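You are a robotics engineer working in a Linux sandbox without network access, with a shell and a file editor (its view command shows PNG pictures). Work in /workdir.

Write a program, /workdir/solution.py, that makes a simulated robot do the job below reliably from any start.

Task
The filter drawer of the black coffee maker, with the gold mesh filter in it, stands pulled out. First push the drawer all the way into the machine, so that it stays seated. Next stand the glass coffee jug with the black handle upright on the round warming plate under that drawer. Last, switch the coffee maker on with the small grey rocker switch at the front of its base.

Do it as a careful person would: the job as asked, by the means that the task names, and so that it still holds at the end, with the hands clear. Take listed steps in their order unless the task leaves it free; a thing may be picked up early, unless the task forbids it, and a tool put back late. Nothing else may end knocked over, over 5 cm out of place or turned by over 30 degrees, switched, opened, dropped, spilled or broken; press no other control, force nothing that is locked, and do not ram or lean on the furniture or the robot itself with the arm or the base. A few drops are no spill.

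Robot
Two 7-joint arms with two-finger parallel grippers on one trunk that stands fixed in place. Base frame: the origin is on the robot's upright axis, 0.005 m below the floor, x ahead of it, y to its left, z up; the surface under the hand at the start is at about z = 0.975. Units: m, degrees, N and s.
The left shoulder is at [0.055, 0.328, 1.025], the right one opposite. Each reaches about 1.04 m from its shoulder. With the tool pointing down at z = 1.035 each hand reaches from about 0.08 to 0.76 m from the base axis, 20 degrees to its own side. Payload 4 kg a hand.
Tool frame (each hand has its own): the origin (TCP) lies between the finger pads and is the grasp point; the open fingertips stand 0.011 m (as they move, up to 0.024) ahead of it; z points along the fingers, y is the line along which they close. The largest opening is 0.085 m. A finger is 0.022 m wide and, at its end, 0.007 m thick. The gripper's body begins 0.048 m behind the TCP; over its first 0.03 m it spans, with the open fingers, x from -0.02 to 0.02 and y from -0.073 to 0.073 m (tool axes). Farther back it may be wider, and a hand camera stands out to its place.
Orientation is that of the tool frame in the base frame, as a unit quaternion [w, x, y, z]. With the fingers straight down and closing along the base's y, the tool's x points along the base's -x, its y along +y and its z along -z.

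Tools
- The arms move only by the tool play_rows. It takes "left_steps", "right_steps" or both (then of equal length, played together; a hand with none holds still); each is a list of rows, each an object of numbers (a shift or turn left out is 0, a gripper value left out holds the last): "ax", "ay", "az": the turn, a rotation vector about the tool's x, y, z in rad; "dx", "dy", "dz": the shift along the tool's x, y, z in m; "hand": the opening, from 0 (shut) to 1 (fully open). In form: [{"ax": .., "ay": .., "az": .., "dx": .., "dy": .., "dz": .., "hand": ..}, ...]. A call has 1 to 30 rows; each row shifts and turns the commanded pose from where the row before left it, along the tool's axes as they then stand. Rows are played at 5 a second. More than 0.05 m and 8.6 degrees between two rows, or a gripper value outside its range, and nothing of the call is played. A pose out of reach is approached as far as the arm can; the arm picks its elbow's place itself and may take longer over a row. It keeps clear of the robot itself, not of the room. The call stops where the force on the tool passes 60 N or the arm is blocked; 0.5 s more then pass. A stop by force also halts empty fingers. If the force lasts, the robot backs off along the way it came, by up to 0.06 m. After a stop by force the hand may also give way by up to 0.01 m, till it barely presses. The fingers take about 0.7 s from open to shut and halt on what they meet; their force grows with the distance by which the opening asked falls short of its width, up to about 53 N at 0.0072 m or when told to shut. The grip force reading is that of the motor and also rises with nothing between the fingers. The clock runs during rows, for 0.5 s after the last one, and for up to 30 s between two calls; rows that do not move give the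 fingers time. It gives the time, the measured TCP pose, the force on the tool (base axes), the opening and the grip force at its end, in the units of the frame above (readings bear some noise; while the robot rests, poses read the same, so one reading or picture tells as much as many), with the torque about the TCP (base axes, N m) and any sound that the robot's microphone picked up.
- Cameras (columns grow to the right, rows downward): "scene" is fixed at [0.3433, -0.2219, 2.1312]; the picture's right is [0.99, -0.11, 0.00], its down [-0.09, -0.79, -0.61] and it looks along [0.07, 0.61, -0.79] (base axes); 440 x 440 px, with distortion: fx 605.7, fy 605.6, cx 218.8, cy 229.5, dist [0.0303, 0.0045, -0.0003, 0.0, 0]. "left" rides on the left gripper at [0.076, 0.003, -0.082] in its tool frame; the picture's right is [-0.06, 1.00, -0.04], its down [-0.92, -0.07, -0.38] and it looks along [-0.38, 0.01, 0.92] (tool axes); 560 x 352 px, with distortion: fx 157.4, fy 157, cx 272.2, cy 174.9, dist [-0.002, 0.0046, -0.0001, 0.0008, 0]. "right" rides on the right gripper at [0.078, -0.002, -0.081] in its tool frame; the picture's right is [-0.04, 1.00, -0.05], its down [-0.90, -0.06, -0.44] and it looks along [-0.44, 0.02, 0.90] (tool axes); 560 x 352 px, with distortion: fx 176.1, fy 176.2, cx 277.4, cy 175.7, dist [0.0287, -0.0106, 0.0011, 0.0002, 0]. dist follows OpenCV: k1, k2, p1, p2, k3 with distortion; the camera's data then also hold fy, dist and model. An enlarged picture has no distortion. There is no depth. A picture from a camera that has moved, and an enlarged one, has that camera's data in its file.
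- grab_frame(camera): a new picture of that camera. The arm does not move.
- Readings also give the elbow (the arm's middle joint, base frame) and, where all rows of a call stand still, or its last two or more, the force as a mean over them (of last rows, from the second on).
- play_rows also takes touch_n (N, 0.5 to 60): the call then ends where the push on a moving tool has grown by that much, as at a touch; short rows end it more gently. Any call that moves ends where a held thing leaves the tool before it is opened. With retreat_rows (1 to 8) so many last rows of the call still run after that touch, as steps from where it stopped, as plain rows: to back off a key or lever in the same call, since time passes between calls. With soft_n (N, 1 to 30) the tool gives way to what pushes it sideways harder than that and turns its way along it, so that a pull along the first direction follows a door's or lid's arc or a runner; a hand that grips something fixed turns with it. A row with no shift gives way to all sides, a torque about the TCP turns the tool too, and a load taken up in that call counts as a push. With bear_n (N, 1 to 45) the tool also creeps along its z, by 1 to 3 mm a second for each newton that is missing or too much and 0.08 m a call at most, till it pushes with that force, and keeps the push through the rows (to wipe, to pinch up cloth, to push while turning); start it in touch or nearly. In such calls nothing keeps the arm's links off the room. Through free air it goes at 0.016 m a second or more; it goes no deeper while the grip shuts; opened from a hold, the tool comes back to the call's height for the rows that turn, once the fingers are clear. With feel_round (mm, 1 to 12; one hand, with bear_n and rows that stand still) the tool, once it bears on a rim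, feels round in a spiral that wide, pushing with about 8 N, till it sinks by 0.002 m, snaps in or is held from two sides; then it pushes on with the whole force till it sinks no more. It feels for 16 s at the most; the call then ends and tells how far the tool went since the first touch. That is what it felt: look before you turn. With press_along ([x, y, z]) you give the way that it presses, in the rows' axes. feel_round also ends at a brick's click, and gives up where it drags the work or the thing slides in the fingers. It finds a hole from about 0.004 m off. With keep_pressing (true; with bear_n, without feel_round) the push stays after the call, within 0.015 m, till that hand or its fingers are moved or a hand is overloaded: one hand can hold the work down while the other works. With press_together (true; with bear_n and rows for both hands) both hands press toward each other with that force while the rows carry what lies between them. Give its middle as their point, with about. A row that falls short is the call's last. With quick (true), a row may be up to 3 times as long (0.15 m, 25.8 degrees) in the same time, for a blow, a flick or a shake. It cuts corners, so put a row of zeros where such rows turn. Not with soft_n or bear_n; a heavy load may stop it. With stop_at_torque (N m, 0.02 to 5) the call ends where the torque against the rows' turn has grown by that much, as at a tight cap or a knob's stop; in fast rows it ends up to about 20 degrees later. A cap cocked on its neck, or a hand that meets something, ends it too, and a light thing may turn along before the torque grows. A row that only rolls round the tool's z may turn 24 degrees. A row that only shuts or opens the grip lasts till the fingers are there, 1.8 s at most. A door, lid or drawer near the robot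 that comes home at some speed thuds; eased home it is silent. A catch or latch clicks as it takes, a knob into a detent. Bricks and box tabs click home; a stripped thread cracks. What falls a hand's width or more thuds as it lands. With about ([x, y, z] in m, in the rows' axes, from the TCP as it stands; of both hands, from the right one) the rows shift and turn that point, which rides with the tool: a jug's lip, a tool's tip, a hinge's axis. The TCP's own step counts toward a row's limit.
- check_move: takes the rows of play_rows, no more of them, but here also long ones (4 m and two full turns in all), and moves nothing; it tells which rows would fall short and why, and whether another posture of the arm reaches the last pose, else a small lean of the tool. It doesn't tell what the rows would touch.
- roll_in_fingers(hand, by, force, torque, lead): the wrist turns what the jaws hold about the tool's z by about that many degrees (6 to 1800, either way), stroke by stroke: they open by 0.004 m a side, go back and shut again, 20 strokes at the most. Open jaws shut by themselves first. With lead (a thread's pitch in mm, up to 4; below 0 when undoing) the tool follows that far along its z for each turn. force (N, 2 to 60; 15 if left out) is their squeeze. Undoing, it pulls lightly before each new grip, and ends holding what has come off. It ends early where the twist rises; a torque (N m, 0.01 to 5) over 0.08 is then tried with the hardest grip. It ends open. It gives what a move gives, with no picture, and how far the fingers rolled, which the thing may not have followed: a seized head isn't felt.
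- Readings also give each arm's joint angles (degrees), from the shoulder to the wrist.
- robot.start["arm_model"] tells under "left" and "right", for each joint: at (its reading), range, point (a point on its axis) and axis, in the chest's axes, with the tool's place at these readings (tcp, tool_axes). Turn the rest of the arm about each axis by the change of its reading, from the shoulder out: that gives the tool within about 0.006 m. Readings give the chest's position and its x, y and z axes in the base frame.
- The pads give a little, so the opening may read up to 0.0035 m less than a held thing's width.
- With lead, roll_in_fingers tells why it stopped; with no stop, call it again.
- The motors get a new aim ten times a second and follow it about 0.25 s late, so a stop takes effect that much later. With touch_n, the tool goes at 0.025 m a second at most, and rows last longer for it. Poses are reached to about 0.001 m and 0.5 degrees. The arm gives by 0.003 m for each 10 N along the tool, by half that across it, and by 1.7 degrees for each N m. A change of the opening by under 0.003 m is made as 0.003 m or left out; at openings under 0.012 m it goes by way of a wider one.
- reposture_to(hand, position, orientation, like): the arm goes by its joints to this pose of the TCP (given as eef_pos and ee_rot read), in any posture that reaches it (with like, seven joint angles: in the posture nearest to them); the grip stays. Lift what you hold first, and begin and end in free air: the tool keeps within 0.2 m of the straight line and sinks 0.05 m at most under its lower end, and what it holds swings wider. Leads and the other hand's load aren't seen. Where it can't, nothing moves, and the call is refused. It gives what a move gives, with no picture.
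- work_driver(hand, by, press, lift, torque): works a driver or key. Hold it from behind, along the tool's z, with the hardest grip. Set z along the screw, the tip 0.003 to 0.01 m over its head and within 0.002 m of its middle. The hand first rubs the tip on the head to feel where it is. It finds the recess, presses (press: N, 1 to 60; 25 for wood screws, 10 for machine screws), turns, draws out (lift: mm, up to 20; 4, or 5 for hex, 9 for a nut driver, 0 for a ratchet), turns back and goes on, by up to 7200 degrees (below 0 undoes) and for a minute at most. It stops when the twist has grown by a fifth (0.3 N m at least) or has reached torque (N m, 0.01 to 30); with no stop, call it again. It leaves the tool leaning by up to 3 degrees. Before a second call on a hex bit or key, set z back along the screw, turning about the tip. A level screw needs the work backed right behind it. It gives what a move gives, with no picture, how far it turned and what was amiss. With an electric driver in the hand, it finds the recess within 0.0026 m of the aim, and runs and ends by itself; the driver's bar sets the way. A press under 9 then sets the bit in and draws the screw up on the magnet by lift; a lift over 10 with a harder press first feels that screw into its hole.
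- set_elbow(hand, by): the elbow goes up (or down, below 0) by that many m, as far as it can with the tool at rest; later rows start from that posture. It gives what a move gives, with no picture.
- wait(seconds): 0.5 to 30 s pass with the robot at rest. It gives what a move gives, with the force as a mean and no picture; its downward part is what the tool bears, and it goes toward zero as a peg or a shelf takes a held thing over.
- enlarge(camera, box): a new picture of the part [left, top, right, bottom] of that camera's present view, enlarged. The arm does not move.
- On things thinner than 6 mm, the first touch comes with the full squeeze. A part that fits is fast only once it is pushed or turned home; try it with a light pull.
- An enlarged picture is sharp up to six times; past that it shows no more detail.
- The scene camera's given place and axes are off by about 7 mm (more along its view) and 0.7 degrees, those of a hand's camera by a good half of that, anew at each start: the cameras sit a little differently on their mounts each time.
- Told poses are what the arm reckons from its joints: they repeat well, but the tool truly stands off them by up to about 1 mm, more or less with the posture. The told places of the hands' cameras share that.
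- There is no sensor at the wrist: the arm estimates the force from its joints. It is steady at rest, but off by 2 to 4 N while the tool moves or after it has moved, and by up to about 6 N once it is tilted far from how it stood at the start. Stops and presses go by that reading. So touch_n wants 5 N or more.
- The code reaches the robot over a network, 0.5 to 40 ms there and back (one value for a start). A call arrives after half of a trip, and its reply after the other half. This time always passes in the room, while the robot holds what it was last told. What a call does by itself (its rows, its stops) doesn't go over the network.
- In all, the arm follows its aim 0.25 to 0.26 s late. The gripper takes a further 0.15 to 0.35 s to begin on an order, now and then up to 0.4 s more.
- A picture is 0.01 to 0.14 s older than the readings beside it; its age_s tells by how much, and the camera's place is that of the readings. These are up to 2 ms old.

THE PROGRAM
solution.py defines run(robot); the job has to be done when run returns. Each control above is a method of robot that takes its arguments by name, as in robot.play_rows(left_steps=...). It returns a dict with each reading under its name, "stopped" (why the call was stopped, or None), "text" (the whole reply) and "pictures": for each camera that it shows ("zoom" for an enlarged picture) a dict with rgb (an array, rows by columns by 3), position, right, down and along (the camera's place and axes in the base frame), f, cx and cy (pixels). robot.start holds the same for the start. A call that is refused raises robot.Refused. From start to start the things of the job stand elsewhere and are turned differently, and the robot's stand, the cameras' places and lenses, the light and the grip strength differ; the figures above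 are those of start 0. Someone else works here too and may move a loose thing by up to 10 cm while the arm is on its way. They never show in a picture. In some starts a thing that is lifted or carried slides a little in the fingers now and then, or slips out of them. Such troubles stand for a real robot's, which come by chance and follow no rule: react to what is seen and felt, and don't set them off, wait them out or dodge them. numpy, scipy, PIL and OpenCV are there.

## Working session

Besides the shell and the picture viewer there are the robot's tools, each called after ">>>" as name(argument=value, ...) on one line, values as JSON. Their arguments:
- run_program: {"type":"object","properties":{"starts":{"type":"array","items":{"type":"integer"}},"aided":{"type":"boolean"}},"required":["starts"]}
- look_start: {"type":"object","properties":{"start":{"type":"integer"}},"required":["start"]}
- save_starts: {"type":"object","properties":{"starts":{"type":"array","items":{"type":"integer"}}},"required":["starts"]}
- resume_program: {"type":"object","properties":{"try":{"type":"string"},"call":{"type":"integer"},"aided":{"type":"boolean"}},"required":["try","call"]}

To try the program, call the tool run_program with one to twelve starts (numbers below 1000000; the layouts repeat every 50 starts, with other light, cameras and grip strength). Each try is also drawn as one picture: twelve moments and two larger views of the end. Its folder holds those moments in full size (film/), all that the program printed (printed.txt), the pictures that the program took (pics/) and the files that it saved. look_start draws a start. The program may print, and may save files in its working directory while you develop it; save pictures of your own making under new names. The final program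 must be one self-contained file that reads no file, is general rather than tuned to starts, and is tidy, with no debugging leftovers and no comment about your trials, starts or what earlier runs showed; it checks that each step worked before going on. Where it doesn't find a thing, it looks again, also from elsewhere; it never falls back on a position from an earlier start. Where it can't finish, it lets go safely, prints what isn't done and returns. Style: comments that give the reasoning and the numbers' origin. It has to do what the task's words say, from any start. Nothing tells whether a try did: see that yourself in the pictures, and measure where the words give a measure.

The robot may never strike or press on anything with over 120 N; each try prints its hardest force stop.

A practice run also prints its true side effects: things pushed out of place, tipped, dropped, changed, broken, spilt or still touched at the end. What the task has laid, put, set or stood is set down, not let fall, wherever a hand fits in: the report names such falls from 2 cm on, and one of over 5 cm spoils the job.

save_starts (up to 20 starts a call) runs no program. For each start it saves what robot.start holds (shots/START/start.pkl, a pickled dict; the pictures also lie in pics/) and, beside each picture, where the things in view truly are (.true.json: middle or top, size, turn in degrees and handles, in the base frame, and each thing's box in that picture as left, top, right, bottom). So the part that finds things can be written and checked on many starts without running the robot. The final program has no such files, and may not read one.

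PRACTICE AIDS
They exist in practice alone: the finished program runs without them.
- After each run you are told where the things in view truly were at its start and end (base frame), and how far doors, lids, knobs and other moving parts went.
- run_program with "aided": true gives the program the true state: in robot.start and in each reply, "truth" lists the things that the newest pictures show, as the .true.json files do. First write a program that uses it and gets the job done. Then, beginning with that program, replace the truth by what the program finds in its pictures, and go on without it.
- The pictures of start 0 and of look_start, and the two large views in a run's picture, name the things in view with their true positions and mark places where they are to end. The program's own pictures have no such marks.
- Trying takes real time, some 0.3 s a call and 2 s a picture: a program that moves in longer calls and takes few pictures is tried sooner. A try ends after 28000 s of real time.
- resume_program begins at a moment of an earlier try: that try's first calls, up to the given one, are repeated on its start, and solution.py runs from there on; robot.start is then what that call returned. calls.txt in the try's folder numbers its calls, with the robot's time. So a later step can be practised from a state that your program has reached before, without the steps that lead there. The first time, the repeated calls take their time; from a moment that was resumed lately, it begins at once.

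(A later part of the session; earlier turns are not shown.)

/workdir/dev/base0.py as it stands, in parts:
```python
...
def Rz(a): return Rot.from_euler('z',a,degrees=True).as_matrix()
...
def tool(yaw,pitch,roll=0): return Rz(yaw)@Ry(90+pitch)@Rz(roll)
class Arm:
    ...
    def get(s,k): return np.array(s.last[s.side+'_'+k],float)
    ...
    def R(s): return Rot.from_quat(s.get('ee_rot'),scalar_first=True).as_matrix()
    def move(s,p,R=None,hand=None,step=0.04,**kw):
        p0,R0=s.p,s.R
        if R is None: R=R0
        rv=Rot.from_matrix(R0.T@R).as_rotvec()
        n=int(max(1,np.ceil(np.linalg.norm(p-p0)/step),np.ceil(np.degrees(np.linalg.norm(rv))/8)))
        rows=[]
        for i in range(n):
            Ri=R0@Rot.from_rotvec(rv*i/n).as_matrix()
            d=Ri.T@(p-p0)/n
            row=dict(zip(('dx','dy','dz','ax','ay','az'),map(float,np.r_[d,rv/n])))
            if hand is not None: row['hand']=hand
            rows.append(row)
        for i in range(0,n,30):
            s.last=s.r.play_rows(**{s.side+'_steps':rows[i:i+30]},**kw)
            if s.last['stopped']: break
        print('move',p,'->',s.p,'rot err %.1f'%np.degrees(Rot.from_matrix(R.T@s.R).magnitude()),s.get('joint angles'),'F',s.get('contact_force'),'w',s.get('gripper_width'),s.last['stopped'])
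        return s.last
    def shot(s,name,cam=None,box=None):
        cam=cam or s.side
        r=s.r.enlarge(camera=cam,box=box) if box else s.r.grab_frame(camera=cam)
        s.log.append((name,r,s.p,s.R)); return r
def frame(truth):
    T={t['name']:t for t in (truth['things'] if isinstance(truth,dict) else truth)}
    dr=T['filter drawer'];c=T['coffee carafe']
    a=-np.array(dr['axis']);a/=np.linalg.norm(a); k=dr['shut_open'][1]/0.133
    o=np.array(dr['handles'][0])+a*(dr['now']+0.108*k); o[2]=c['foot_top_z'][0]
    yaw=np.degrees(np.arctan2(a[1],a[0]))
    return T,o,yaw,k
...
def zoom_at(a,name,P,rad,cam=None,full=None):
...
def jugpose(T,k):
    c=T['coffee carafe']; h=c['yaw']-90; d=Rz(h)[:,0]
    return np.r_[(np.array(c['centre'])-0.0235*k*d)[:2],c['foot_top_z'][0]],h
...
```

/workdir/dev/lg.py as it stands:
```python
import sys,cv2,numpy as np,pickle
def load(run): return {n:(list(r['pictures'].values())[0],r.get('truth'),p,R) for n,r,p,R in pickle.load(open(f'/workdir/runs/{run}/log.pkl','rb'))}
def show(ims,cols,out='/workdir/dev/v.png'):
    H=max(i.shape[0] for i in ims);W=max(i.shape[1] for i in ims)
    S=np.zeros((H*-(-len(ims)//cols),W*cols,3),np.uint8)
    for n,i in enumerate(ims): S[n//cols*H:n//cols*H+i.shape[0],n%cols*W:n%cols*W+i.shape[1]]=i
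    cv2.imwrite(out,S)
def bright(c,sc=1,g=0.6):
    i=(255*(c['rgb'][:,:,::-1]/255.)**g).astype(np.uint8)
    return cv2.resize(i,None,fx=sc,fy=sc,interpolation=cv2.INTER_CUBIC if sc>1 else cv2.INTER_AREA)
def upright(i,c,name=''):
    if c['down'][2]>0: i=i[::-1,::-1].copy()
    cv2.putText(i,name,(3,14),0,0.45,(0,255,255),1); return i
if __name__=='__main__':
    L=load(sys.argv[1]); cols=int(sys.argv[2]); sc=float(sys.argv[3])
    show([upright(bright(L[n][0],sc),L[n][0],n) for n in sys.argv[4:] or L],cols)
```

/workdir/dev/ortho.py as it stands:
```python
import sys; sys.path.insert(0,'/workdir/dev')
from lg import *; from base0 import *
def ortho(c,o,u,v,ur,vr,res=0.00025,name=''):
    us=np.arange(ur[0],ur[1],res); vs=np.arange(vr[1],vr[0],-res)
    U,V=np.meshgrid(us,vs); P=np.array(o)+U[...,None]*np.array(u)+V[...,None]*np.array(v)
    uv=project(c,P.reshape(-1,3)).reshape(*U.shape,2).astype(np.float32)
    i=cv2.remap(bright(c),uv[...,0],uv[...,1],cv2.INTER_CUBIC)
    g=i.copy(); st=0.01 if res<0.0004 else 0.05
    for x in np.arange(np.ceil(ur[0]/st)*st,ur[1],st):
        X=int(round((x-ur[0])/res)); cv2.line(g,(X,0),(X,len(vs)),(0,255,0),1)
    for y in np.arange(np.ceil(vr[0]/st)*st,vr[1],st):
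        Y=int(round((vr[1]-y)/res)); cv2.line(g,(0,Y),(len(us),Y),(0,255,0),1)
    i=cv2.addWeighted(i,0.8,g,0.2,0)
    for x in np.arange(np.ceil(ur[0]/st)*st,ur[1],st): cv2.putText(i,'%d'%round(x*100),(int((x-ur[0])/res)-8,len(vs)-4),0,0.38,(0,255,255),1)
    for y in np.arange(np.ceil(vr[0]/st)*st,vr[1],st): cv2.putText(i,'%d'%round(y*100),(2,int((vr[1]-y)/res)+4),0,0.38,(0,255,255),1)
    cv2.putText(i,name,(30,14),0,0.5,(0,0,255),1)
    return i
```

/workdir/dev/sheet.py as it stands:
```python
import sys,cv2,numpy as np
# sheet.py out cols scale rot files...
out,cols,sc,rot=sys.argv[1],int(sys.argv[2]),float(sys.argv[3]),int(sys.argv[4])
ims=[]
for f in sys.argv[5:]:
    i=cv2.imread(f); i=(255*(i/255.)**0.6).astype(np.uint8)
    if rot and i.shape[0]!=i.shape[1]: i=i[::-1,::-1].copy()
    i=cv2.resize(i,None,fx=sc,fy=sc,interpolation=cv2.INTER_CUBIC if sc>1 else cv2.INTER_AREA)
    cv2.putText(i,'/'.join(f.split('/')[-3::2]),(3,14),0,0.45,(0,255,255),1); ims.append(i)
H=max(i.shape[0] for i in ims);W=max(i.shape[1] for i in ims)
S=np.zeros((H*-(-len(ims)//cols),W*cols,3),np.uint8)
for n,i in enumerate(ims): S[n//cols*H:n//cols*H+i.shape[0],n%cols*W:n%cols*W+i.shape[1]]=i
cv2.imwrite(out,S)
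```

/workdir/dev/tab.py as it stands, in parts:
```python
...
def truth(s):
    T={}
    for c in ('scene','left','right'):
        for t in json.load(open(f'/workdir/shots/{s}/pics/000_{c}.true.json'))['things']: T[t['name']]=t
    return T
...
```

View /workdir/runs/007_start23/film.png

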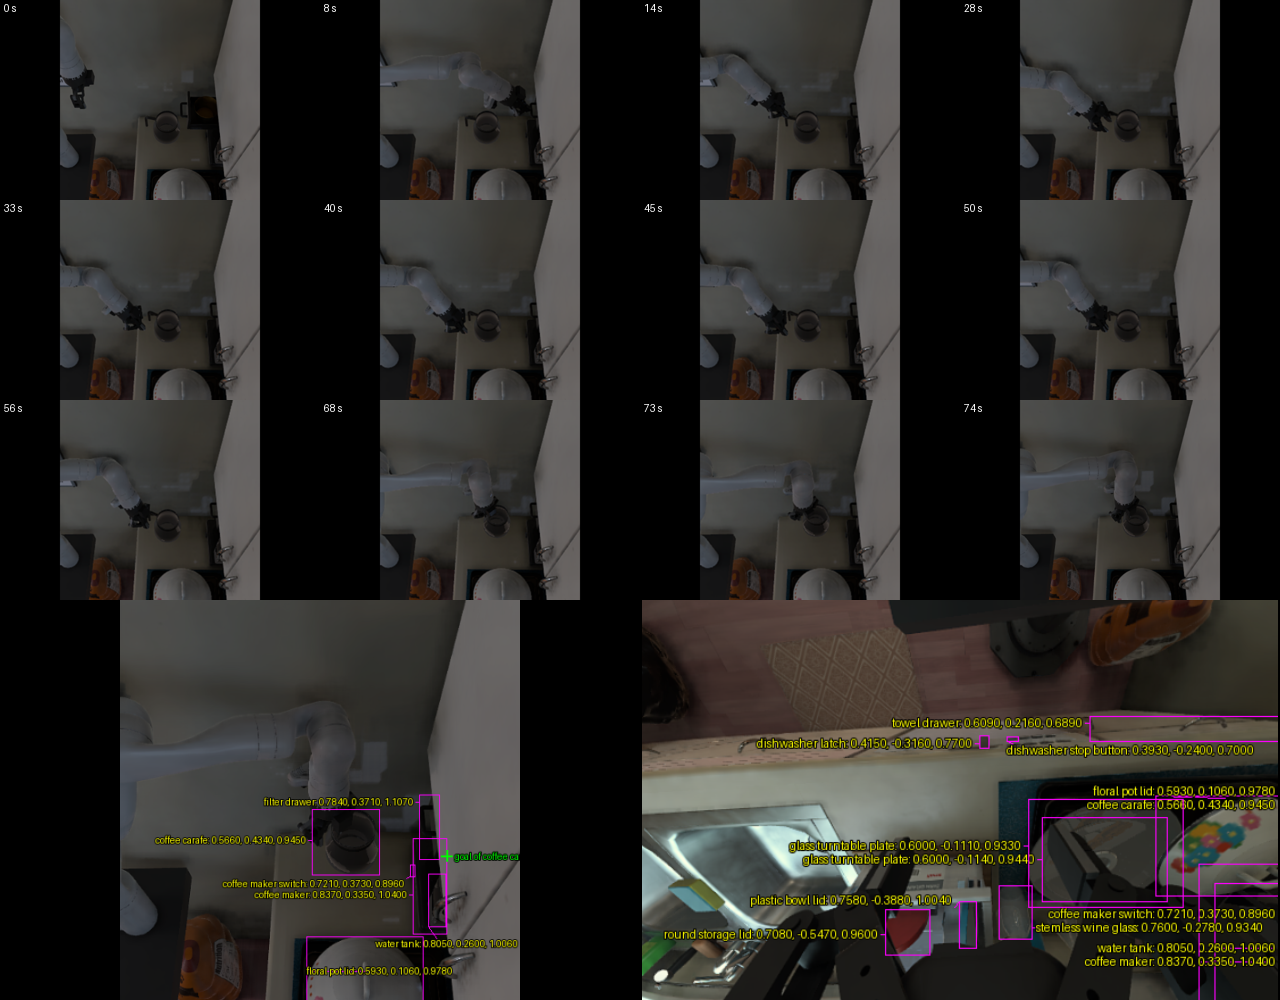

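```bash
cd /workdir && cat dev/base0.py | sed "s/^        print('move'/        if s.last['stopped']: print('move'/" > solution.py; cat >> solution.py <<'E'
def run(robot):
    T,o,yaw,k=frame(robot.start['truth'])
    W=lambda x,y,z:o+Rz(yaw)@np.array([x,y,z])*k
    a=Arm(robot,'left'); b=Arm(robot,'right'); b.log=a.log
    a.move(a.p+[0,0,0.1]); a.move(np.array([0.36,0.3,1.23]),tool(0,90))
    b.move(b.p+[0,0,0.15]); b.move(np.array([0.36,-0.1,1.42]),tool(90,25)); b.shot('r',box=[0,0,560,352]); zoom_at(b,'r_hand',a.p-a.R[:,2]*0.15,0.22); print(a.p,a.get('joint angles'),a.get('elbow'))
    a.shot('l0',box=[0,0,560,352]); a.shot('l0f')
    a.move(a.p,tool(-90,90)); zoom_at(b,'r_hand2',a.p-a.R[:,2]*0.15,0.22); print(a.p); a.shot('l1',box=[0,0,560,352])
    a.move(a.p,tool(-180,90)); a.shot('l2',box=[0,0,560,352]); a.shot('s','scene',box=[0,0,440,440])
    b.move(np.array([0.5,-0.05,1.40]),tool(80,25)); b.shot('r3',box=[0,0,560,352]); zoom_at(b,'r_cab',W(-0.1,0,0.33),0.2)
    a.move(a.p,tool(-90,90)); a.move(W(-0.35,-0.04,0.33),tool(0,30)); a.shot('l3',box=[0,0,560,352]); zoom_at(a,'l3z',W(-0.1,0,0.25),0.25)
    for by in (0.02,-0.05,0.2):
        a.last=robot.set_elbow(hand='left',by=by); print(a.get('elbow'),a.get('joint angles'),a.last['clock'],a.last['stopped'])
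    for rows in ([dict(dz=0.6)],[dict(az=-2.0)],[dict(dz=-0.25)],[dict(az=2.0,dx=0.1),dict(az=3.0),dict(az=1.0)]): print(robot.check_move(left_steps=rows)['text'])
    pickle.dump(a.log,open('log.pkl','wb'))
E
```

```text
(no output)
```

>>> run_program(starts=[50], aided=true)

```text
start 50: the program ran to its end; ended at 26 s after 28 calls; force stops 0; side effects: none; picture: runs/008_start50/film.png
truly, at the start (base frame, m): filter drawer middle [0.543, 0.438, 1.231], slid to 0.114 (shut 0.0, open 0.133); coffee carafe middle [0.377, 0.472, 1.05], turned 63.0 degrees; warming plate top [0.683, 0.438, 1.018], turned -90.0 degrees; coffee maker switch middle [0.587, 0.438, 0.996], turned to -12.0 degrees (shut -12.0, open 12.0); floral pot lid middle [0.455, 0.136, 1.085], turned -90.0 degrees; mesh coffee filter middle [0.566, 0.438, 1.246], turned -90.0 degrees; glass turntable plate middle [0.471, -0.109, 1.047], turned -90.0 degrees; glass turntable plate middle [0.471, -0.105, 1.036], turned -90.0 degrees; plastic bowl lid middle [0.661, -0.4, 1.116], turned 90.0 degrees; stemless wine glass middle [0.66, -0.27, 1.038], turned -90.0 degrees; water tank middle [0.685, 0.315, 1.119], turned -90.0 degrees; dish rack middle [0.64, -0.518, 1.054], turned -90.0 degrees; round storage lid middle [0.606, -0.59, 1.068], turned -90.0 degrees; wooden drain board middle [0.646, -0.516, 0.981], turned -90.0 degrees; baking sheet middle [0.471, -0.008, 1.016], turned -89.0 degrees; drying mat middle [0.497, -0.026, 0.978], turned -90.0 degrees
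truly, at the end (base frame, m): filter drawer middle [0.543, 0.438, 1.231], slid to 0.114 (shut 0.0, open 0.133); coffee carafe middle [0.377, 0.472, 1.05], turned 63.0 degrees; warming plate top [0.683, 0.438, 1.018], turned -90.0 degrees; coffee maker switch middle [0.587, 0.438, 0.996], turned to -12.0 degrees (shut -12.0, open 12.0); mesh coffee filter middle [0.566, 0.438, 1.246], turned -90.0 degrees; glass turntable plate middle [0.471, -0.109, 1.047], turned -90.0 degrees; glass turntable plate middle [0.471, -0.105, 1.036], turned -90.0 degrees; floral pot lid middle [0.455, 0.136, 1.085], turned -90.0 degrees; baking sheet middle [0.471, -0.008, 1.016], turned -89.0 degrees; water tank middle [0.685, 0.315, 1.119], turned -90.0 degrees; baking sheet middle [0.471, -0.004, 1.004], turned -90.0 degrees; baking sheet middle [0.471, 0.0, 0.991], turned -92.0 degrees; drying mat middle [0.497, -0.026, 0.978], turned -90.0 degrees; coffee maker middle [0.717, 0.4, 1.156], turned -90.0 degrees
truly, parts that move: filter drawer slides from 0 (shut) to 133 (open) mm: 114 at the start, 114 to 114 on the way, 114 at the end; coffee maker switch turns from -12 (shut) to 12 (open) degrees: -12 at the start, -12 to -12 on the way, -12 at the end
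[0.3604 0.3002 1.2296] [-105.2  -16.6  -79.    70.9  -17.5  111.5 -160. ] [0.0831 0.2051 1.4259]
[0.3603 0.2999 1.2297]
[-0.2199  0.3461  1.339 ] [-173.1   42.  -161.8  107.6    0.    53.7 -166.3] 23.4 None
[-0.222   0.383   1.3331] [-165.7   43.2 -161.9  107.6    8.2   53.8 -174.8] 24.6 None
[-0.2203  0.3439  1.339 ] [-173.5   41.9 -161.8  107.6   -0.4   53.7 -165.9] 25.8 None
every row is in reach
left hand would fall short: row 1 (row 1: joint 1, 7 at its end (1 is at the shoulder); short by 0.002 m and 101.0 degrees; another posture of the arm reaches the last pose)
every row is in reach
every row is in reach
```

```bash
cd /workdir && python3 - <<'E'
import sys; sys.path.insert(0,'/workdir/dev')
from ortho import *
L=load('008_start50'); o=np.array([0.683,0.438,0.975]); t=np.array([0.3604,0.3,1.2296])
for n in ('l0','l0f','s'): print({k:(v if k!='rgb' else v.shape) for k,v in L[n][0].items()})
show([ortho(L['r_hand'][0],t,[1,0,0],[0,0,1],(-0.33,0.12),(-0.03,0.42),res=0.0007,name='side'),
 ortho(L['r_hand2'][0],t,[1,0,0],[0,0,1],(-0.2,0.2),(-0.03,0.42),res=0.0007,name='front'),
 ortho(L['l1'][0],o,[1,0,0],[0,1,0],(-0.52,0.02),(-0.35,0.2),res=0.0009,name='counter'),
 ortho(L['r_cab'][0],o+[0,0.115,0],[1,0,0],[0,0,1],(-0.35,0.1),(0.15,0.6),res=0.0007,name='wall'),
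 upright(bright(L['l3'][0],1.1),L['l3'][0]),upright(bright(L['r3'][0],1.1),L['r3'][0])],3)
E
```

```text
{'position': array([0.2835, 0.3039, 1.3091]), 'right': array([0.0665, 0.9978, 0.0051]), 'down': array([ 0.8669, -0.0602,  0.4948]), 'along': array([ 0.494 , -0.0285, -0.869 ]), 'f': 167.6, 'cx': 300.9, 'cy': 185.9, 'age_s': 0.038, 'rgb': (350, 560, 3)}
{'position': array([0.2835, 0.3039, 1.3091]), 'right': array([0.0665, 0.9978, 0.005 ]), 'down': array([ 0.867 , -0.0602,  0.4948]), 'along': array([ 0.4939, -0.0286, -0.869 ]), 'f': 177.2, 'cx': 288.7, 'cy': 182.9, 'fy': 176.5, 'dist': array([ 0.0588, -0.0168,  0.0003,  0.0019,  0.    ]), 'model': 'radial', 'age_s': 0.035, 'rgb': (352, 560, 3)}
{'position': array([ 0.4268, -0.0417,  2.1881]), 'right': array([0.9968, 0.0795, 0.    ]), 'down': array([ 0.0709, -0.8894, -0.4515]), 'along': array([-0.0359,  0.4501, -0.8923]), 'f': 589.9, 'cx': 220.1, 'cy': 217.3, 'age_s': 0.071, 'rgb': (440, 440, 3)}
```

View /workdir/dev/v.png

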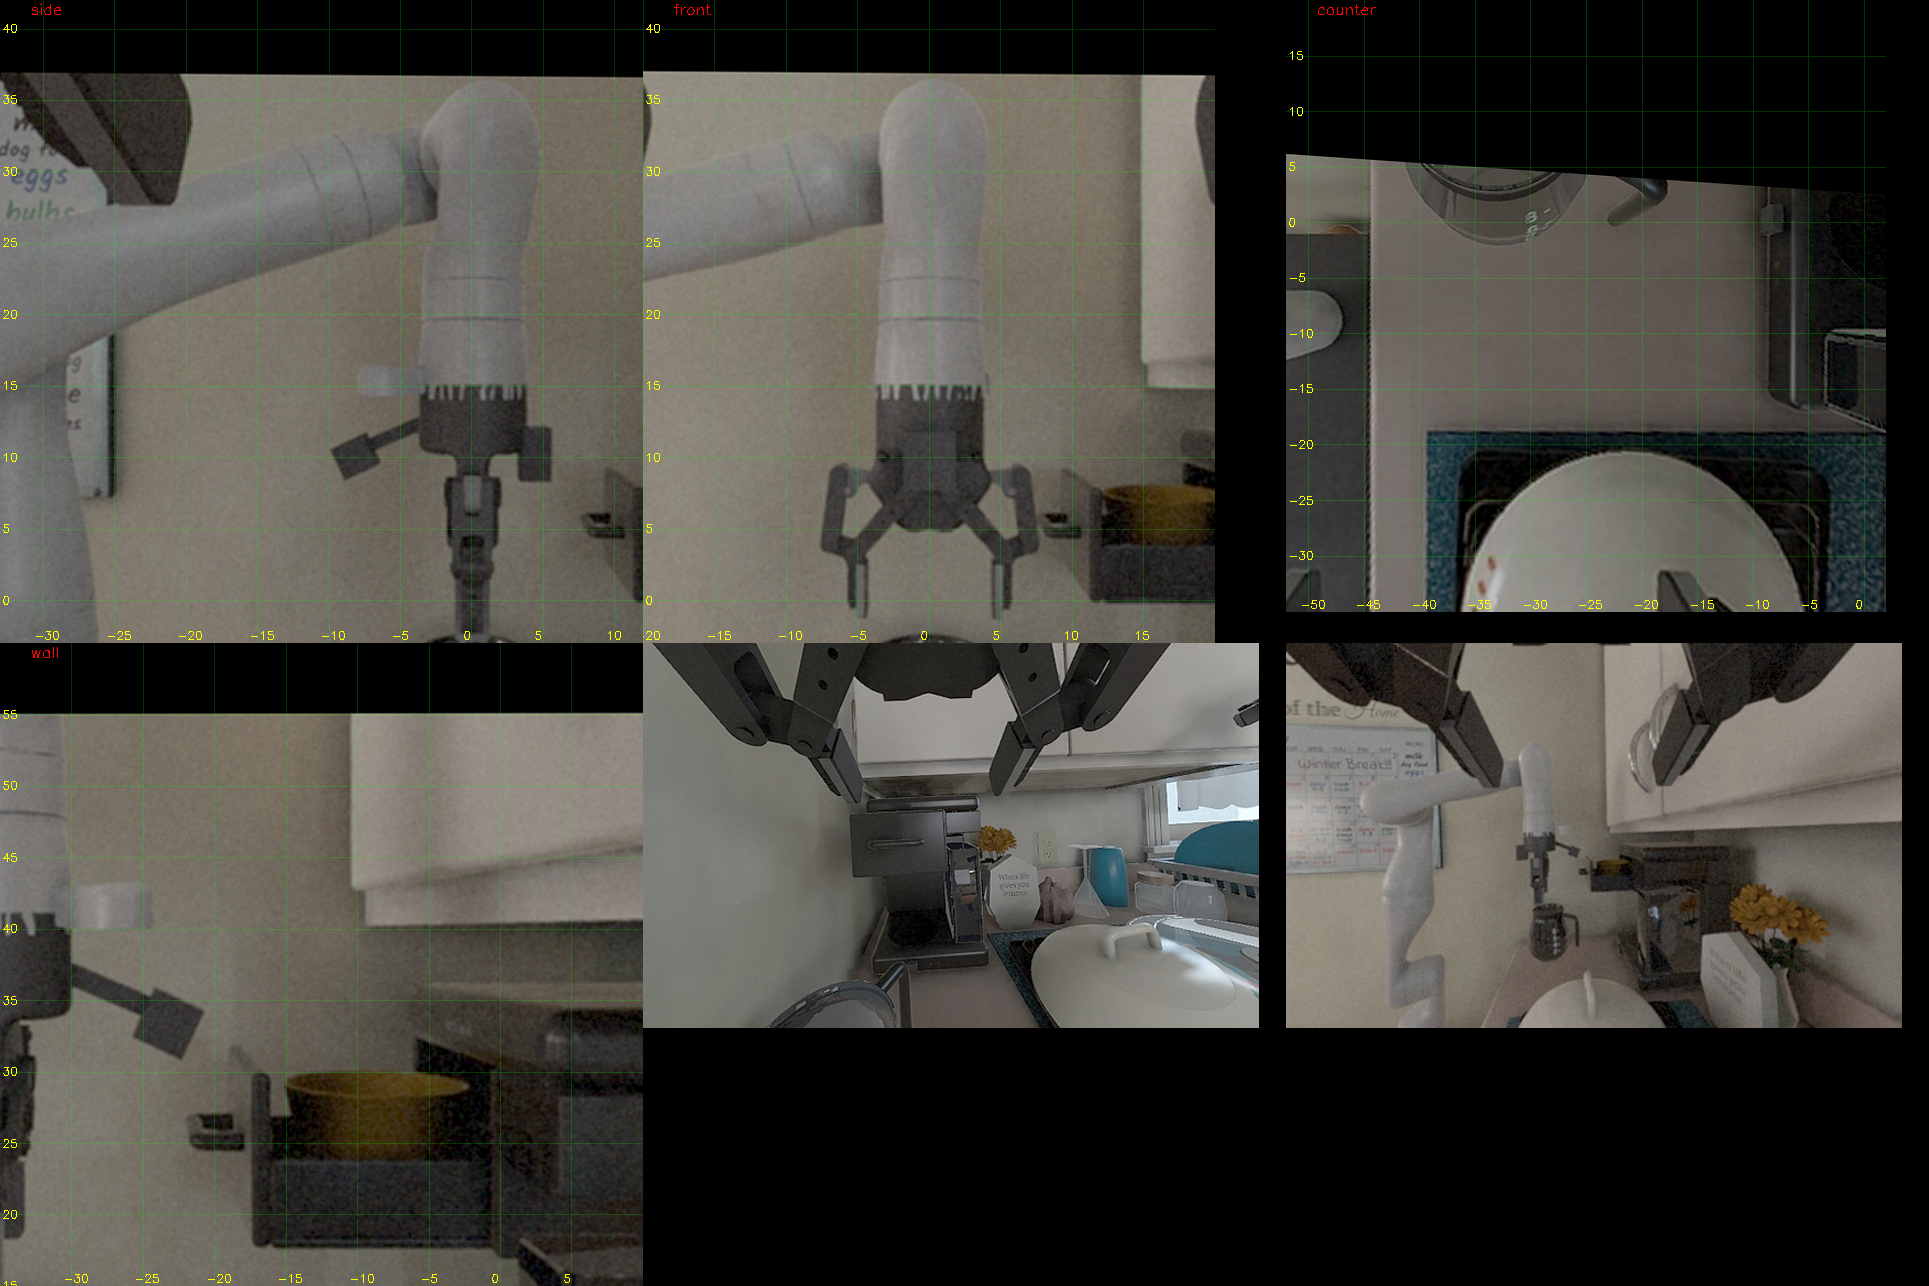

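```bash
cd /workdir && python3 - <<'E'
import sys; sys.path.insert(0,'/workdir/dev')
from ortho import *; from tab import truth
ims=[]
for s in (2,3,4,7,10,12,14,19,21,22,23,26,30,33,37):
    d=pickle.load(open(f'/workdir/shots/{s}/start.pkl','rb')); T,o,yaw,k=frame(list(truth(s).values()))
    ims.append(ortho(d['pictures']['scene'],o,Rz(yaw)[:,0]*k,Rz(yaw)[:,1]*k,(-0.52,0.0),(-0.28,0.22),res=0.0014,name=str(s)))
show(ims,5)
for s in range(40):
    T,o,yaw,k=frame(list(truth(s).values())); J,h=jugpose(T,k); j=Rz(-yaw)@(J-o)/k; h-=yaw
    print(s,j[:2].round(3),int((h+180)%360-180),'%.3f'%max(j[1]+0.067,j[1]+0.107*np.sin(np.radians(h))+0.007),end=' | ')
E
```

```text
0 [-0.327  0.045] -27 0.112 | 1 [-0.249 -0.073] -169 -0.006 | 2 [-0.373 -0.022] 10 0.045 | 3 [-0.328  0.003] 165 0.070 | 4 [-0.364 -0.051] -26 0.016 | 5 [-0.358 -0.01 ] 118 0.091 | 6 [-0.34   0.039] -142 0.106 | 7 [-0.296  0.014] -117 0.081 | 8 [-0.201 -0.041] 153 0.026 | 9 [-0.348  0.018] -85 0.085 | 10 [-0.168  0.022] -103 0.089 | 11 [-0.214 -0.066] 8 0.001 | 12 [-0.352  0.012] -65 0.079 | 13 [-0.264  0.002] 14 0.069 | 14 [-0.242  0.014] 20 0.081 | 15 [-0.213 -0.029] 137 0.050 | 16 [-0.388  0.026] -65 0.093 | 17 [-0.2   -0.028] 73 0.082 | 18 [-0.305 -0.006] 26 0.061 | 19 [-0.219 -0.01 ] 116 0.093 | 20 [-0.222 -0.063] 115 0.041 | 21 [-0.239 -0.01 ] -17 0.057 | 22 [-0.367 -0.047] 40 0.029 | 23 [-0.297  0.015] 166 0.082 | 24 [-0.274 -0.032] -100 0.035 | 25 [-0.219 -0.003] 172 0.064 | 26 [-0.293  0.015] -89 0.082 | 27 [-0.298 -0.035] 33 0.032 | 28 [-0.25  -0.058] -16 0.009 | 29 [-0.241  0.012] -35 0.079 | 30 [-0.366 -0.017] 97 0.097 | 31 [-0.221 -0.045] 102 0.067 | 32 [-0.313 -0.002] -38 0.065 | 33 [-0.315  0.034] 5 0.101 | 34 [-0.259 -0.05 ] 168 0.017 | 35 [-0.22  -0.047] 96 0.067 | 36 [-0.354 -0.028] -55 0.039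 | 37 [-0.349  0.013] -105 0.080 | 38 [-0.212  0.048] 167 0.115 | 39 [-0.213  0.016] 64 0.119 | 
```

View /workdir/dev/v.png

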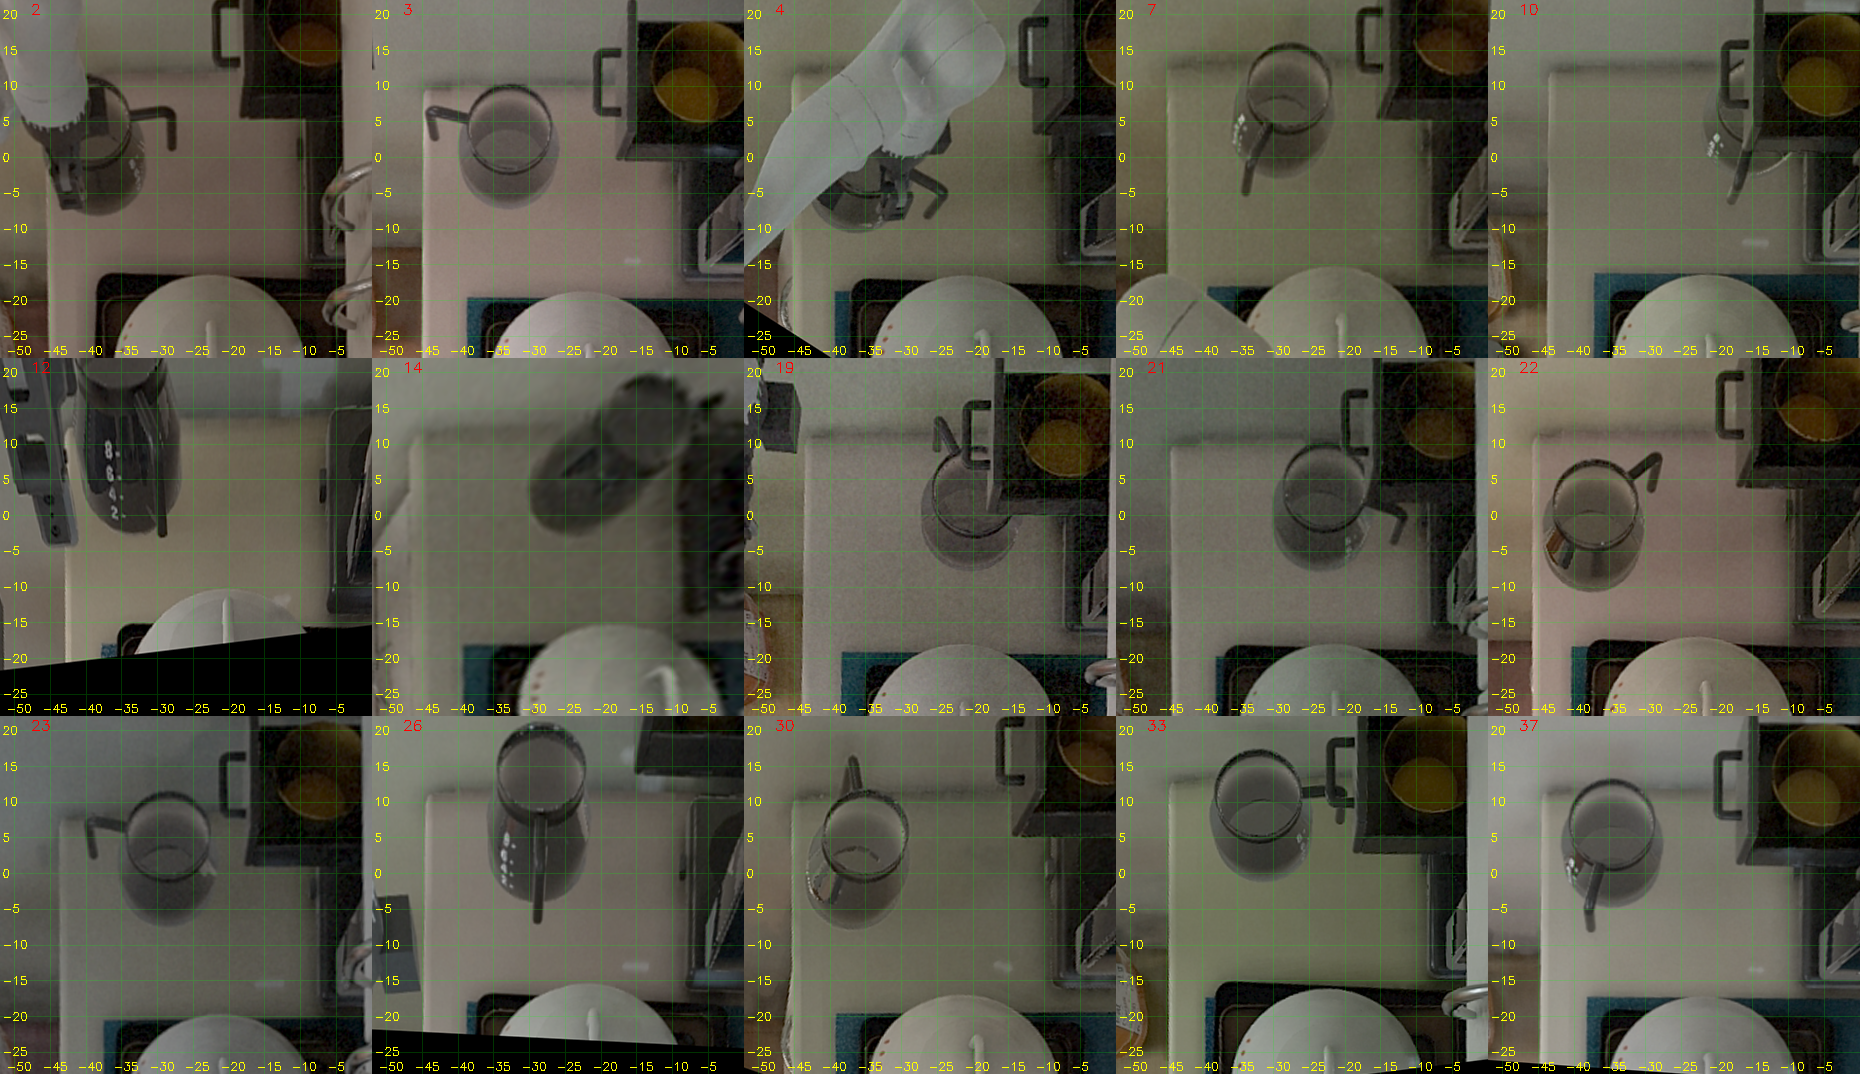

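```bash
cd /workdir && python3 dev/sheet.py dev/v.png 7 0.62 0 $(for s in $(seq 12 39); do echo shots/$s/pics/000_scene.png; done); python3 - <<'E'
import pickle,numpy as np
for s in (12,14,26,16,24):
    c=pickle.load(open(f'/workdir/shots/{s}/start.pkl','rb'))['pictures']['scene']; print(s,c['position'],c['f'],c['dist'],c['rgb'].shape)
F=[]
for s in range(40):
    d=pickle.load(open(f'/workdir/shots/{s}/start.pkl','rb'))
    for n in ('left','right'):
        c=d['pictures'][n]; F.append([c['f'],c['dist'][0],np.degrees(np.arcsin(c['along'][0])),*(c['position']-d[n+'_eef_pos']),c['model']=='radial'])
print(np.min(F,0),np.max(F,0))
E
```

```text
12 [ 0.4632 -0.4165  1.5619] 605.7 [ 0.0257 -0.0164  0.      0.0006  0.    ] (440, 440, 3)
14 [0.027  0.0467 1.5203] 189.0 [-0.0041 -0.0031  0.0011 -0.0017  0.    ] (440, 440, 3)
26 [ 0.4594 -0.2623  1.7351] 605.7 [-0.0056  0.017  -0.0006  0.0008  0.    ] (440, 440, 3)
16 [0.3508 0.0082 1.8868] 599.7 [ 0.0113 -0.0016 -0.0018 -0.0011  0.    ] (440, 440, 3)
24 [0.4436 0.0819 1.8927] 593.8 [ 0.0017  0.0114 -0.0012 -0.0001  0.    ] (440, 440, 3)
[ 1.25600000e+02 -5.50000000e-03  2.07137914e+01 -8.70000000e-02
 -5.60000000e-03  7.70000000e-02  1.00000000e+00] [ 2.60600000e+02  7.15000000e-02  3.03711898e+01 -7.44000000e-02
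  6.50000000e-03  8.48000000e-02  1.00000000e+00]
```

View /workdir/dev/v.png

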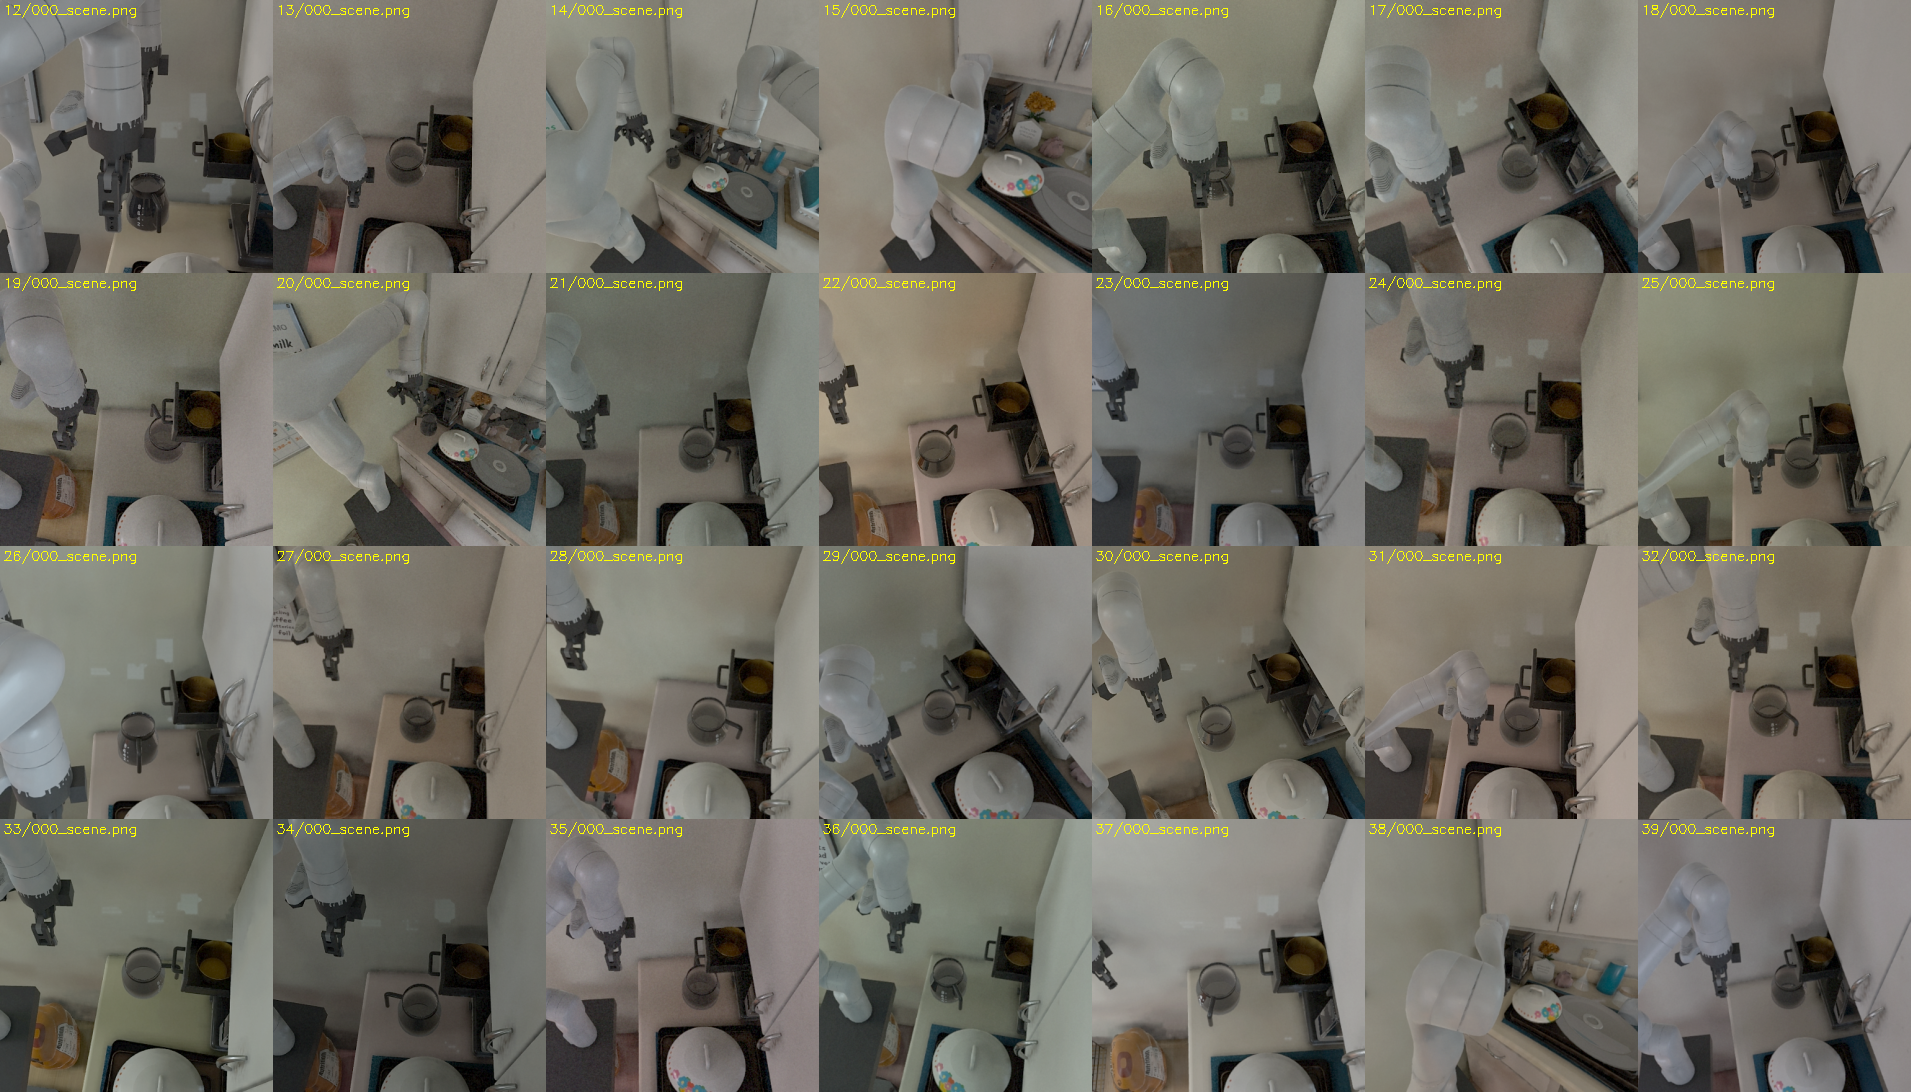

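```bash
cd /workdir && cat dev/base0.py | sed "s/^        print('move'/        if 0: print('move'/" > solution.py; cat >> solution.py <<'E'
def run(robot):
    T,o,yaw,k=frame(robot.start['truth'])
    W=lambda x,y,z:o+Rz(yaw)@np.array([x,y,z])*k
    a=Arm(robot,'left')
    now=T['filter drawer']['now']/k; J,h=jugpose(T,k)
    def st(n=None):
        T={t['name']:t for t in a.last['truth']}; c=T['coffee carafe']
        if n: print(n,'tilt',c['tilt'],'yaw',c['yaw'],'foot %.3f'%(c['foot_top_z'][0]-o[2]),'F',a.get('contact_force').round(),a.get('gripper_width'),a.last['stopped'] or '')
        return T
    a.move(a.p+[-0.02,0,0.1])
    a.move(W(-0.108-now-0.06,0,0.295),tool(yaw,50),hand=0)
    a.move(W(-0.134,0,0.295),tool(yaw,50),step=0.01)
    a.move(W(-0.3,0,0.285),tool(yaw,70),hand=0.5)
    for depth in (0.012,0.022,0.033):
        for i in range(2):
            J,h=jugpose(st(),k); f=-110
            G=J+Rz(f)@np.array([0.057,0,0.149])*k+[0,0,0.024-depth]; R=tool(f+90,90)
            a.move(G-R[:,2]*0.06,R,hand=0.4)
        a.move(G,R,step=0.02,touch_n=8)
        if a.last['stopped']: print('touched'); continue
        a.move(G,R,hand=0); st('d%.3f shut'%depth)
        a.move(G+[0,0,0.018],R,step=0.01); st(' lift')
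        G=J+Rz(-20)@(G-J);R=Rz(-20)@R
        a.move(G+[0,0,0.018],R,step=0.005); st(' turn')
        a.move(G,R,step=0.005); a.move(G,R,hand=0.4); st(' open'); a.move(G-R[:,2]*0.06,R)
E
```

```text
(no output)
```

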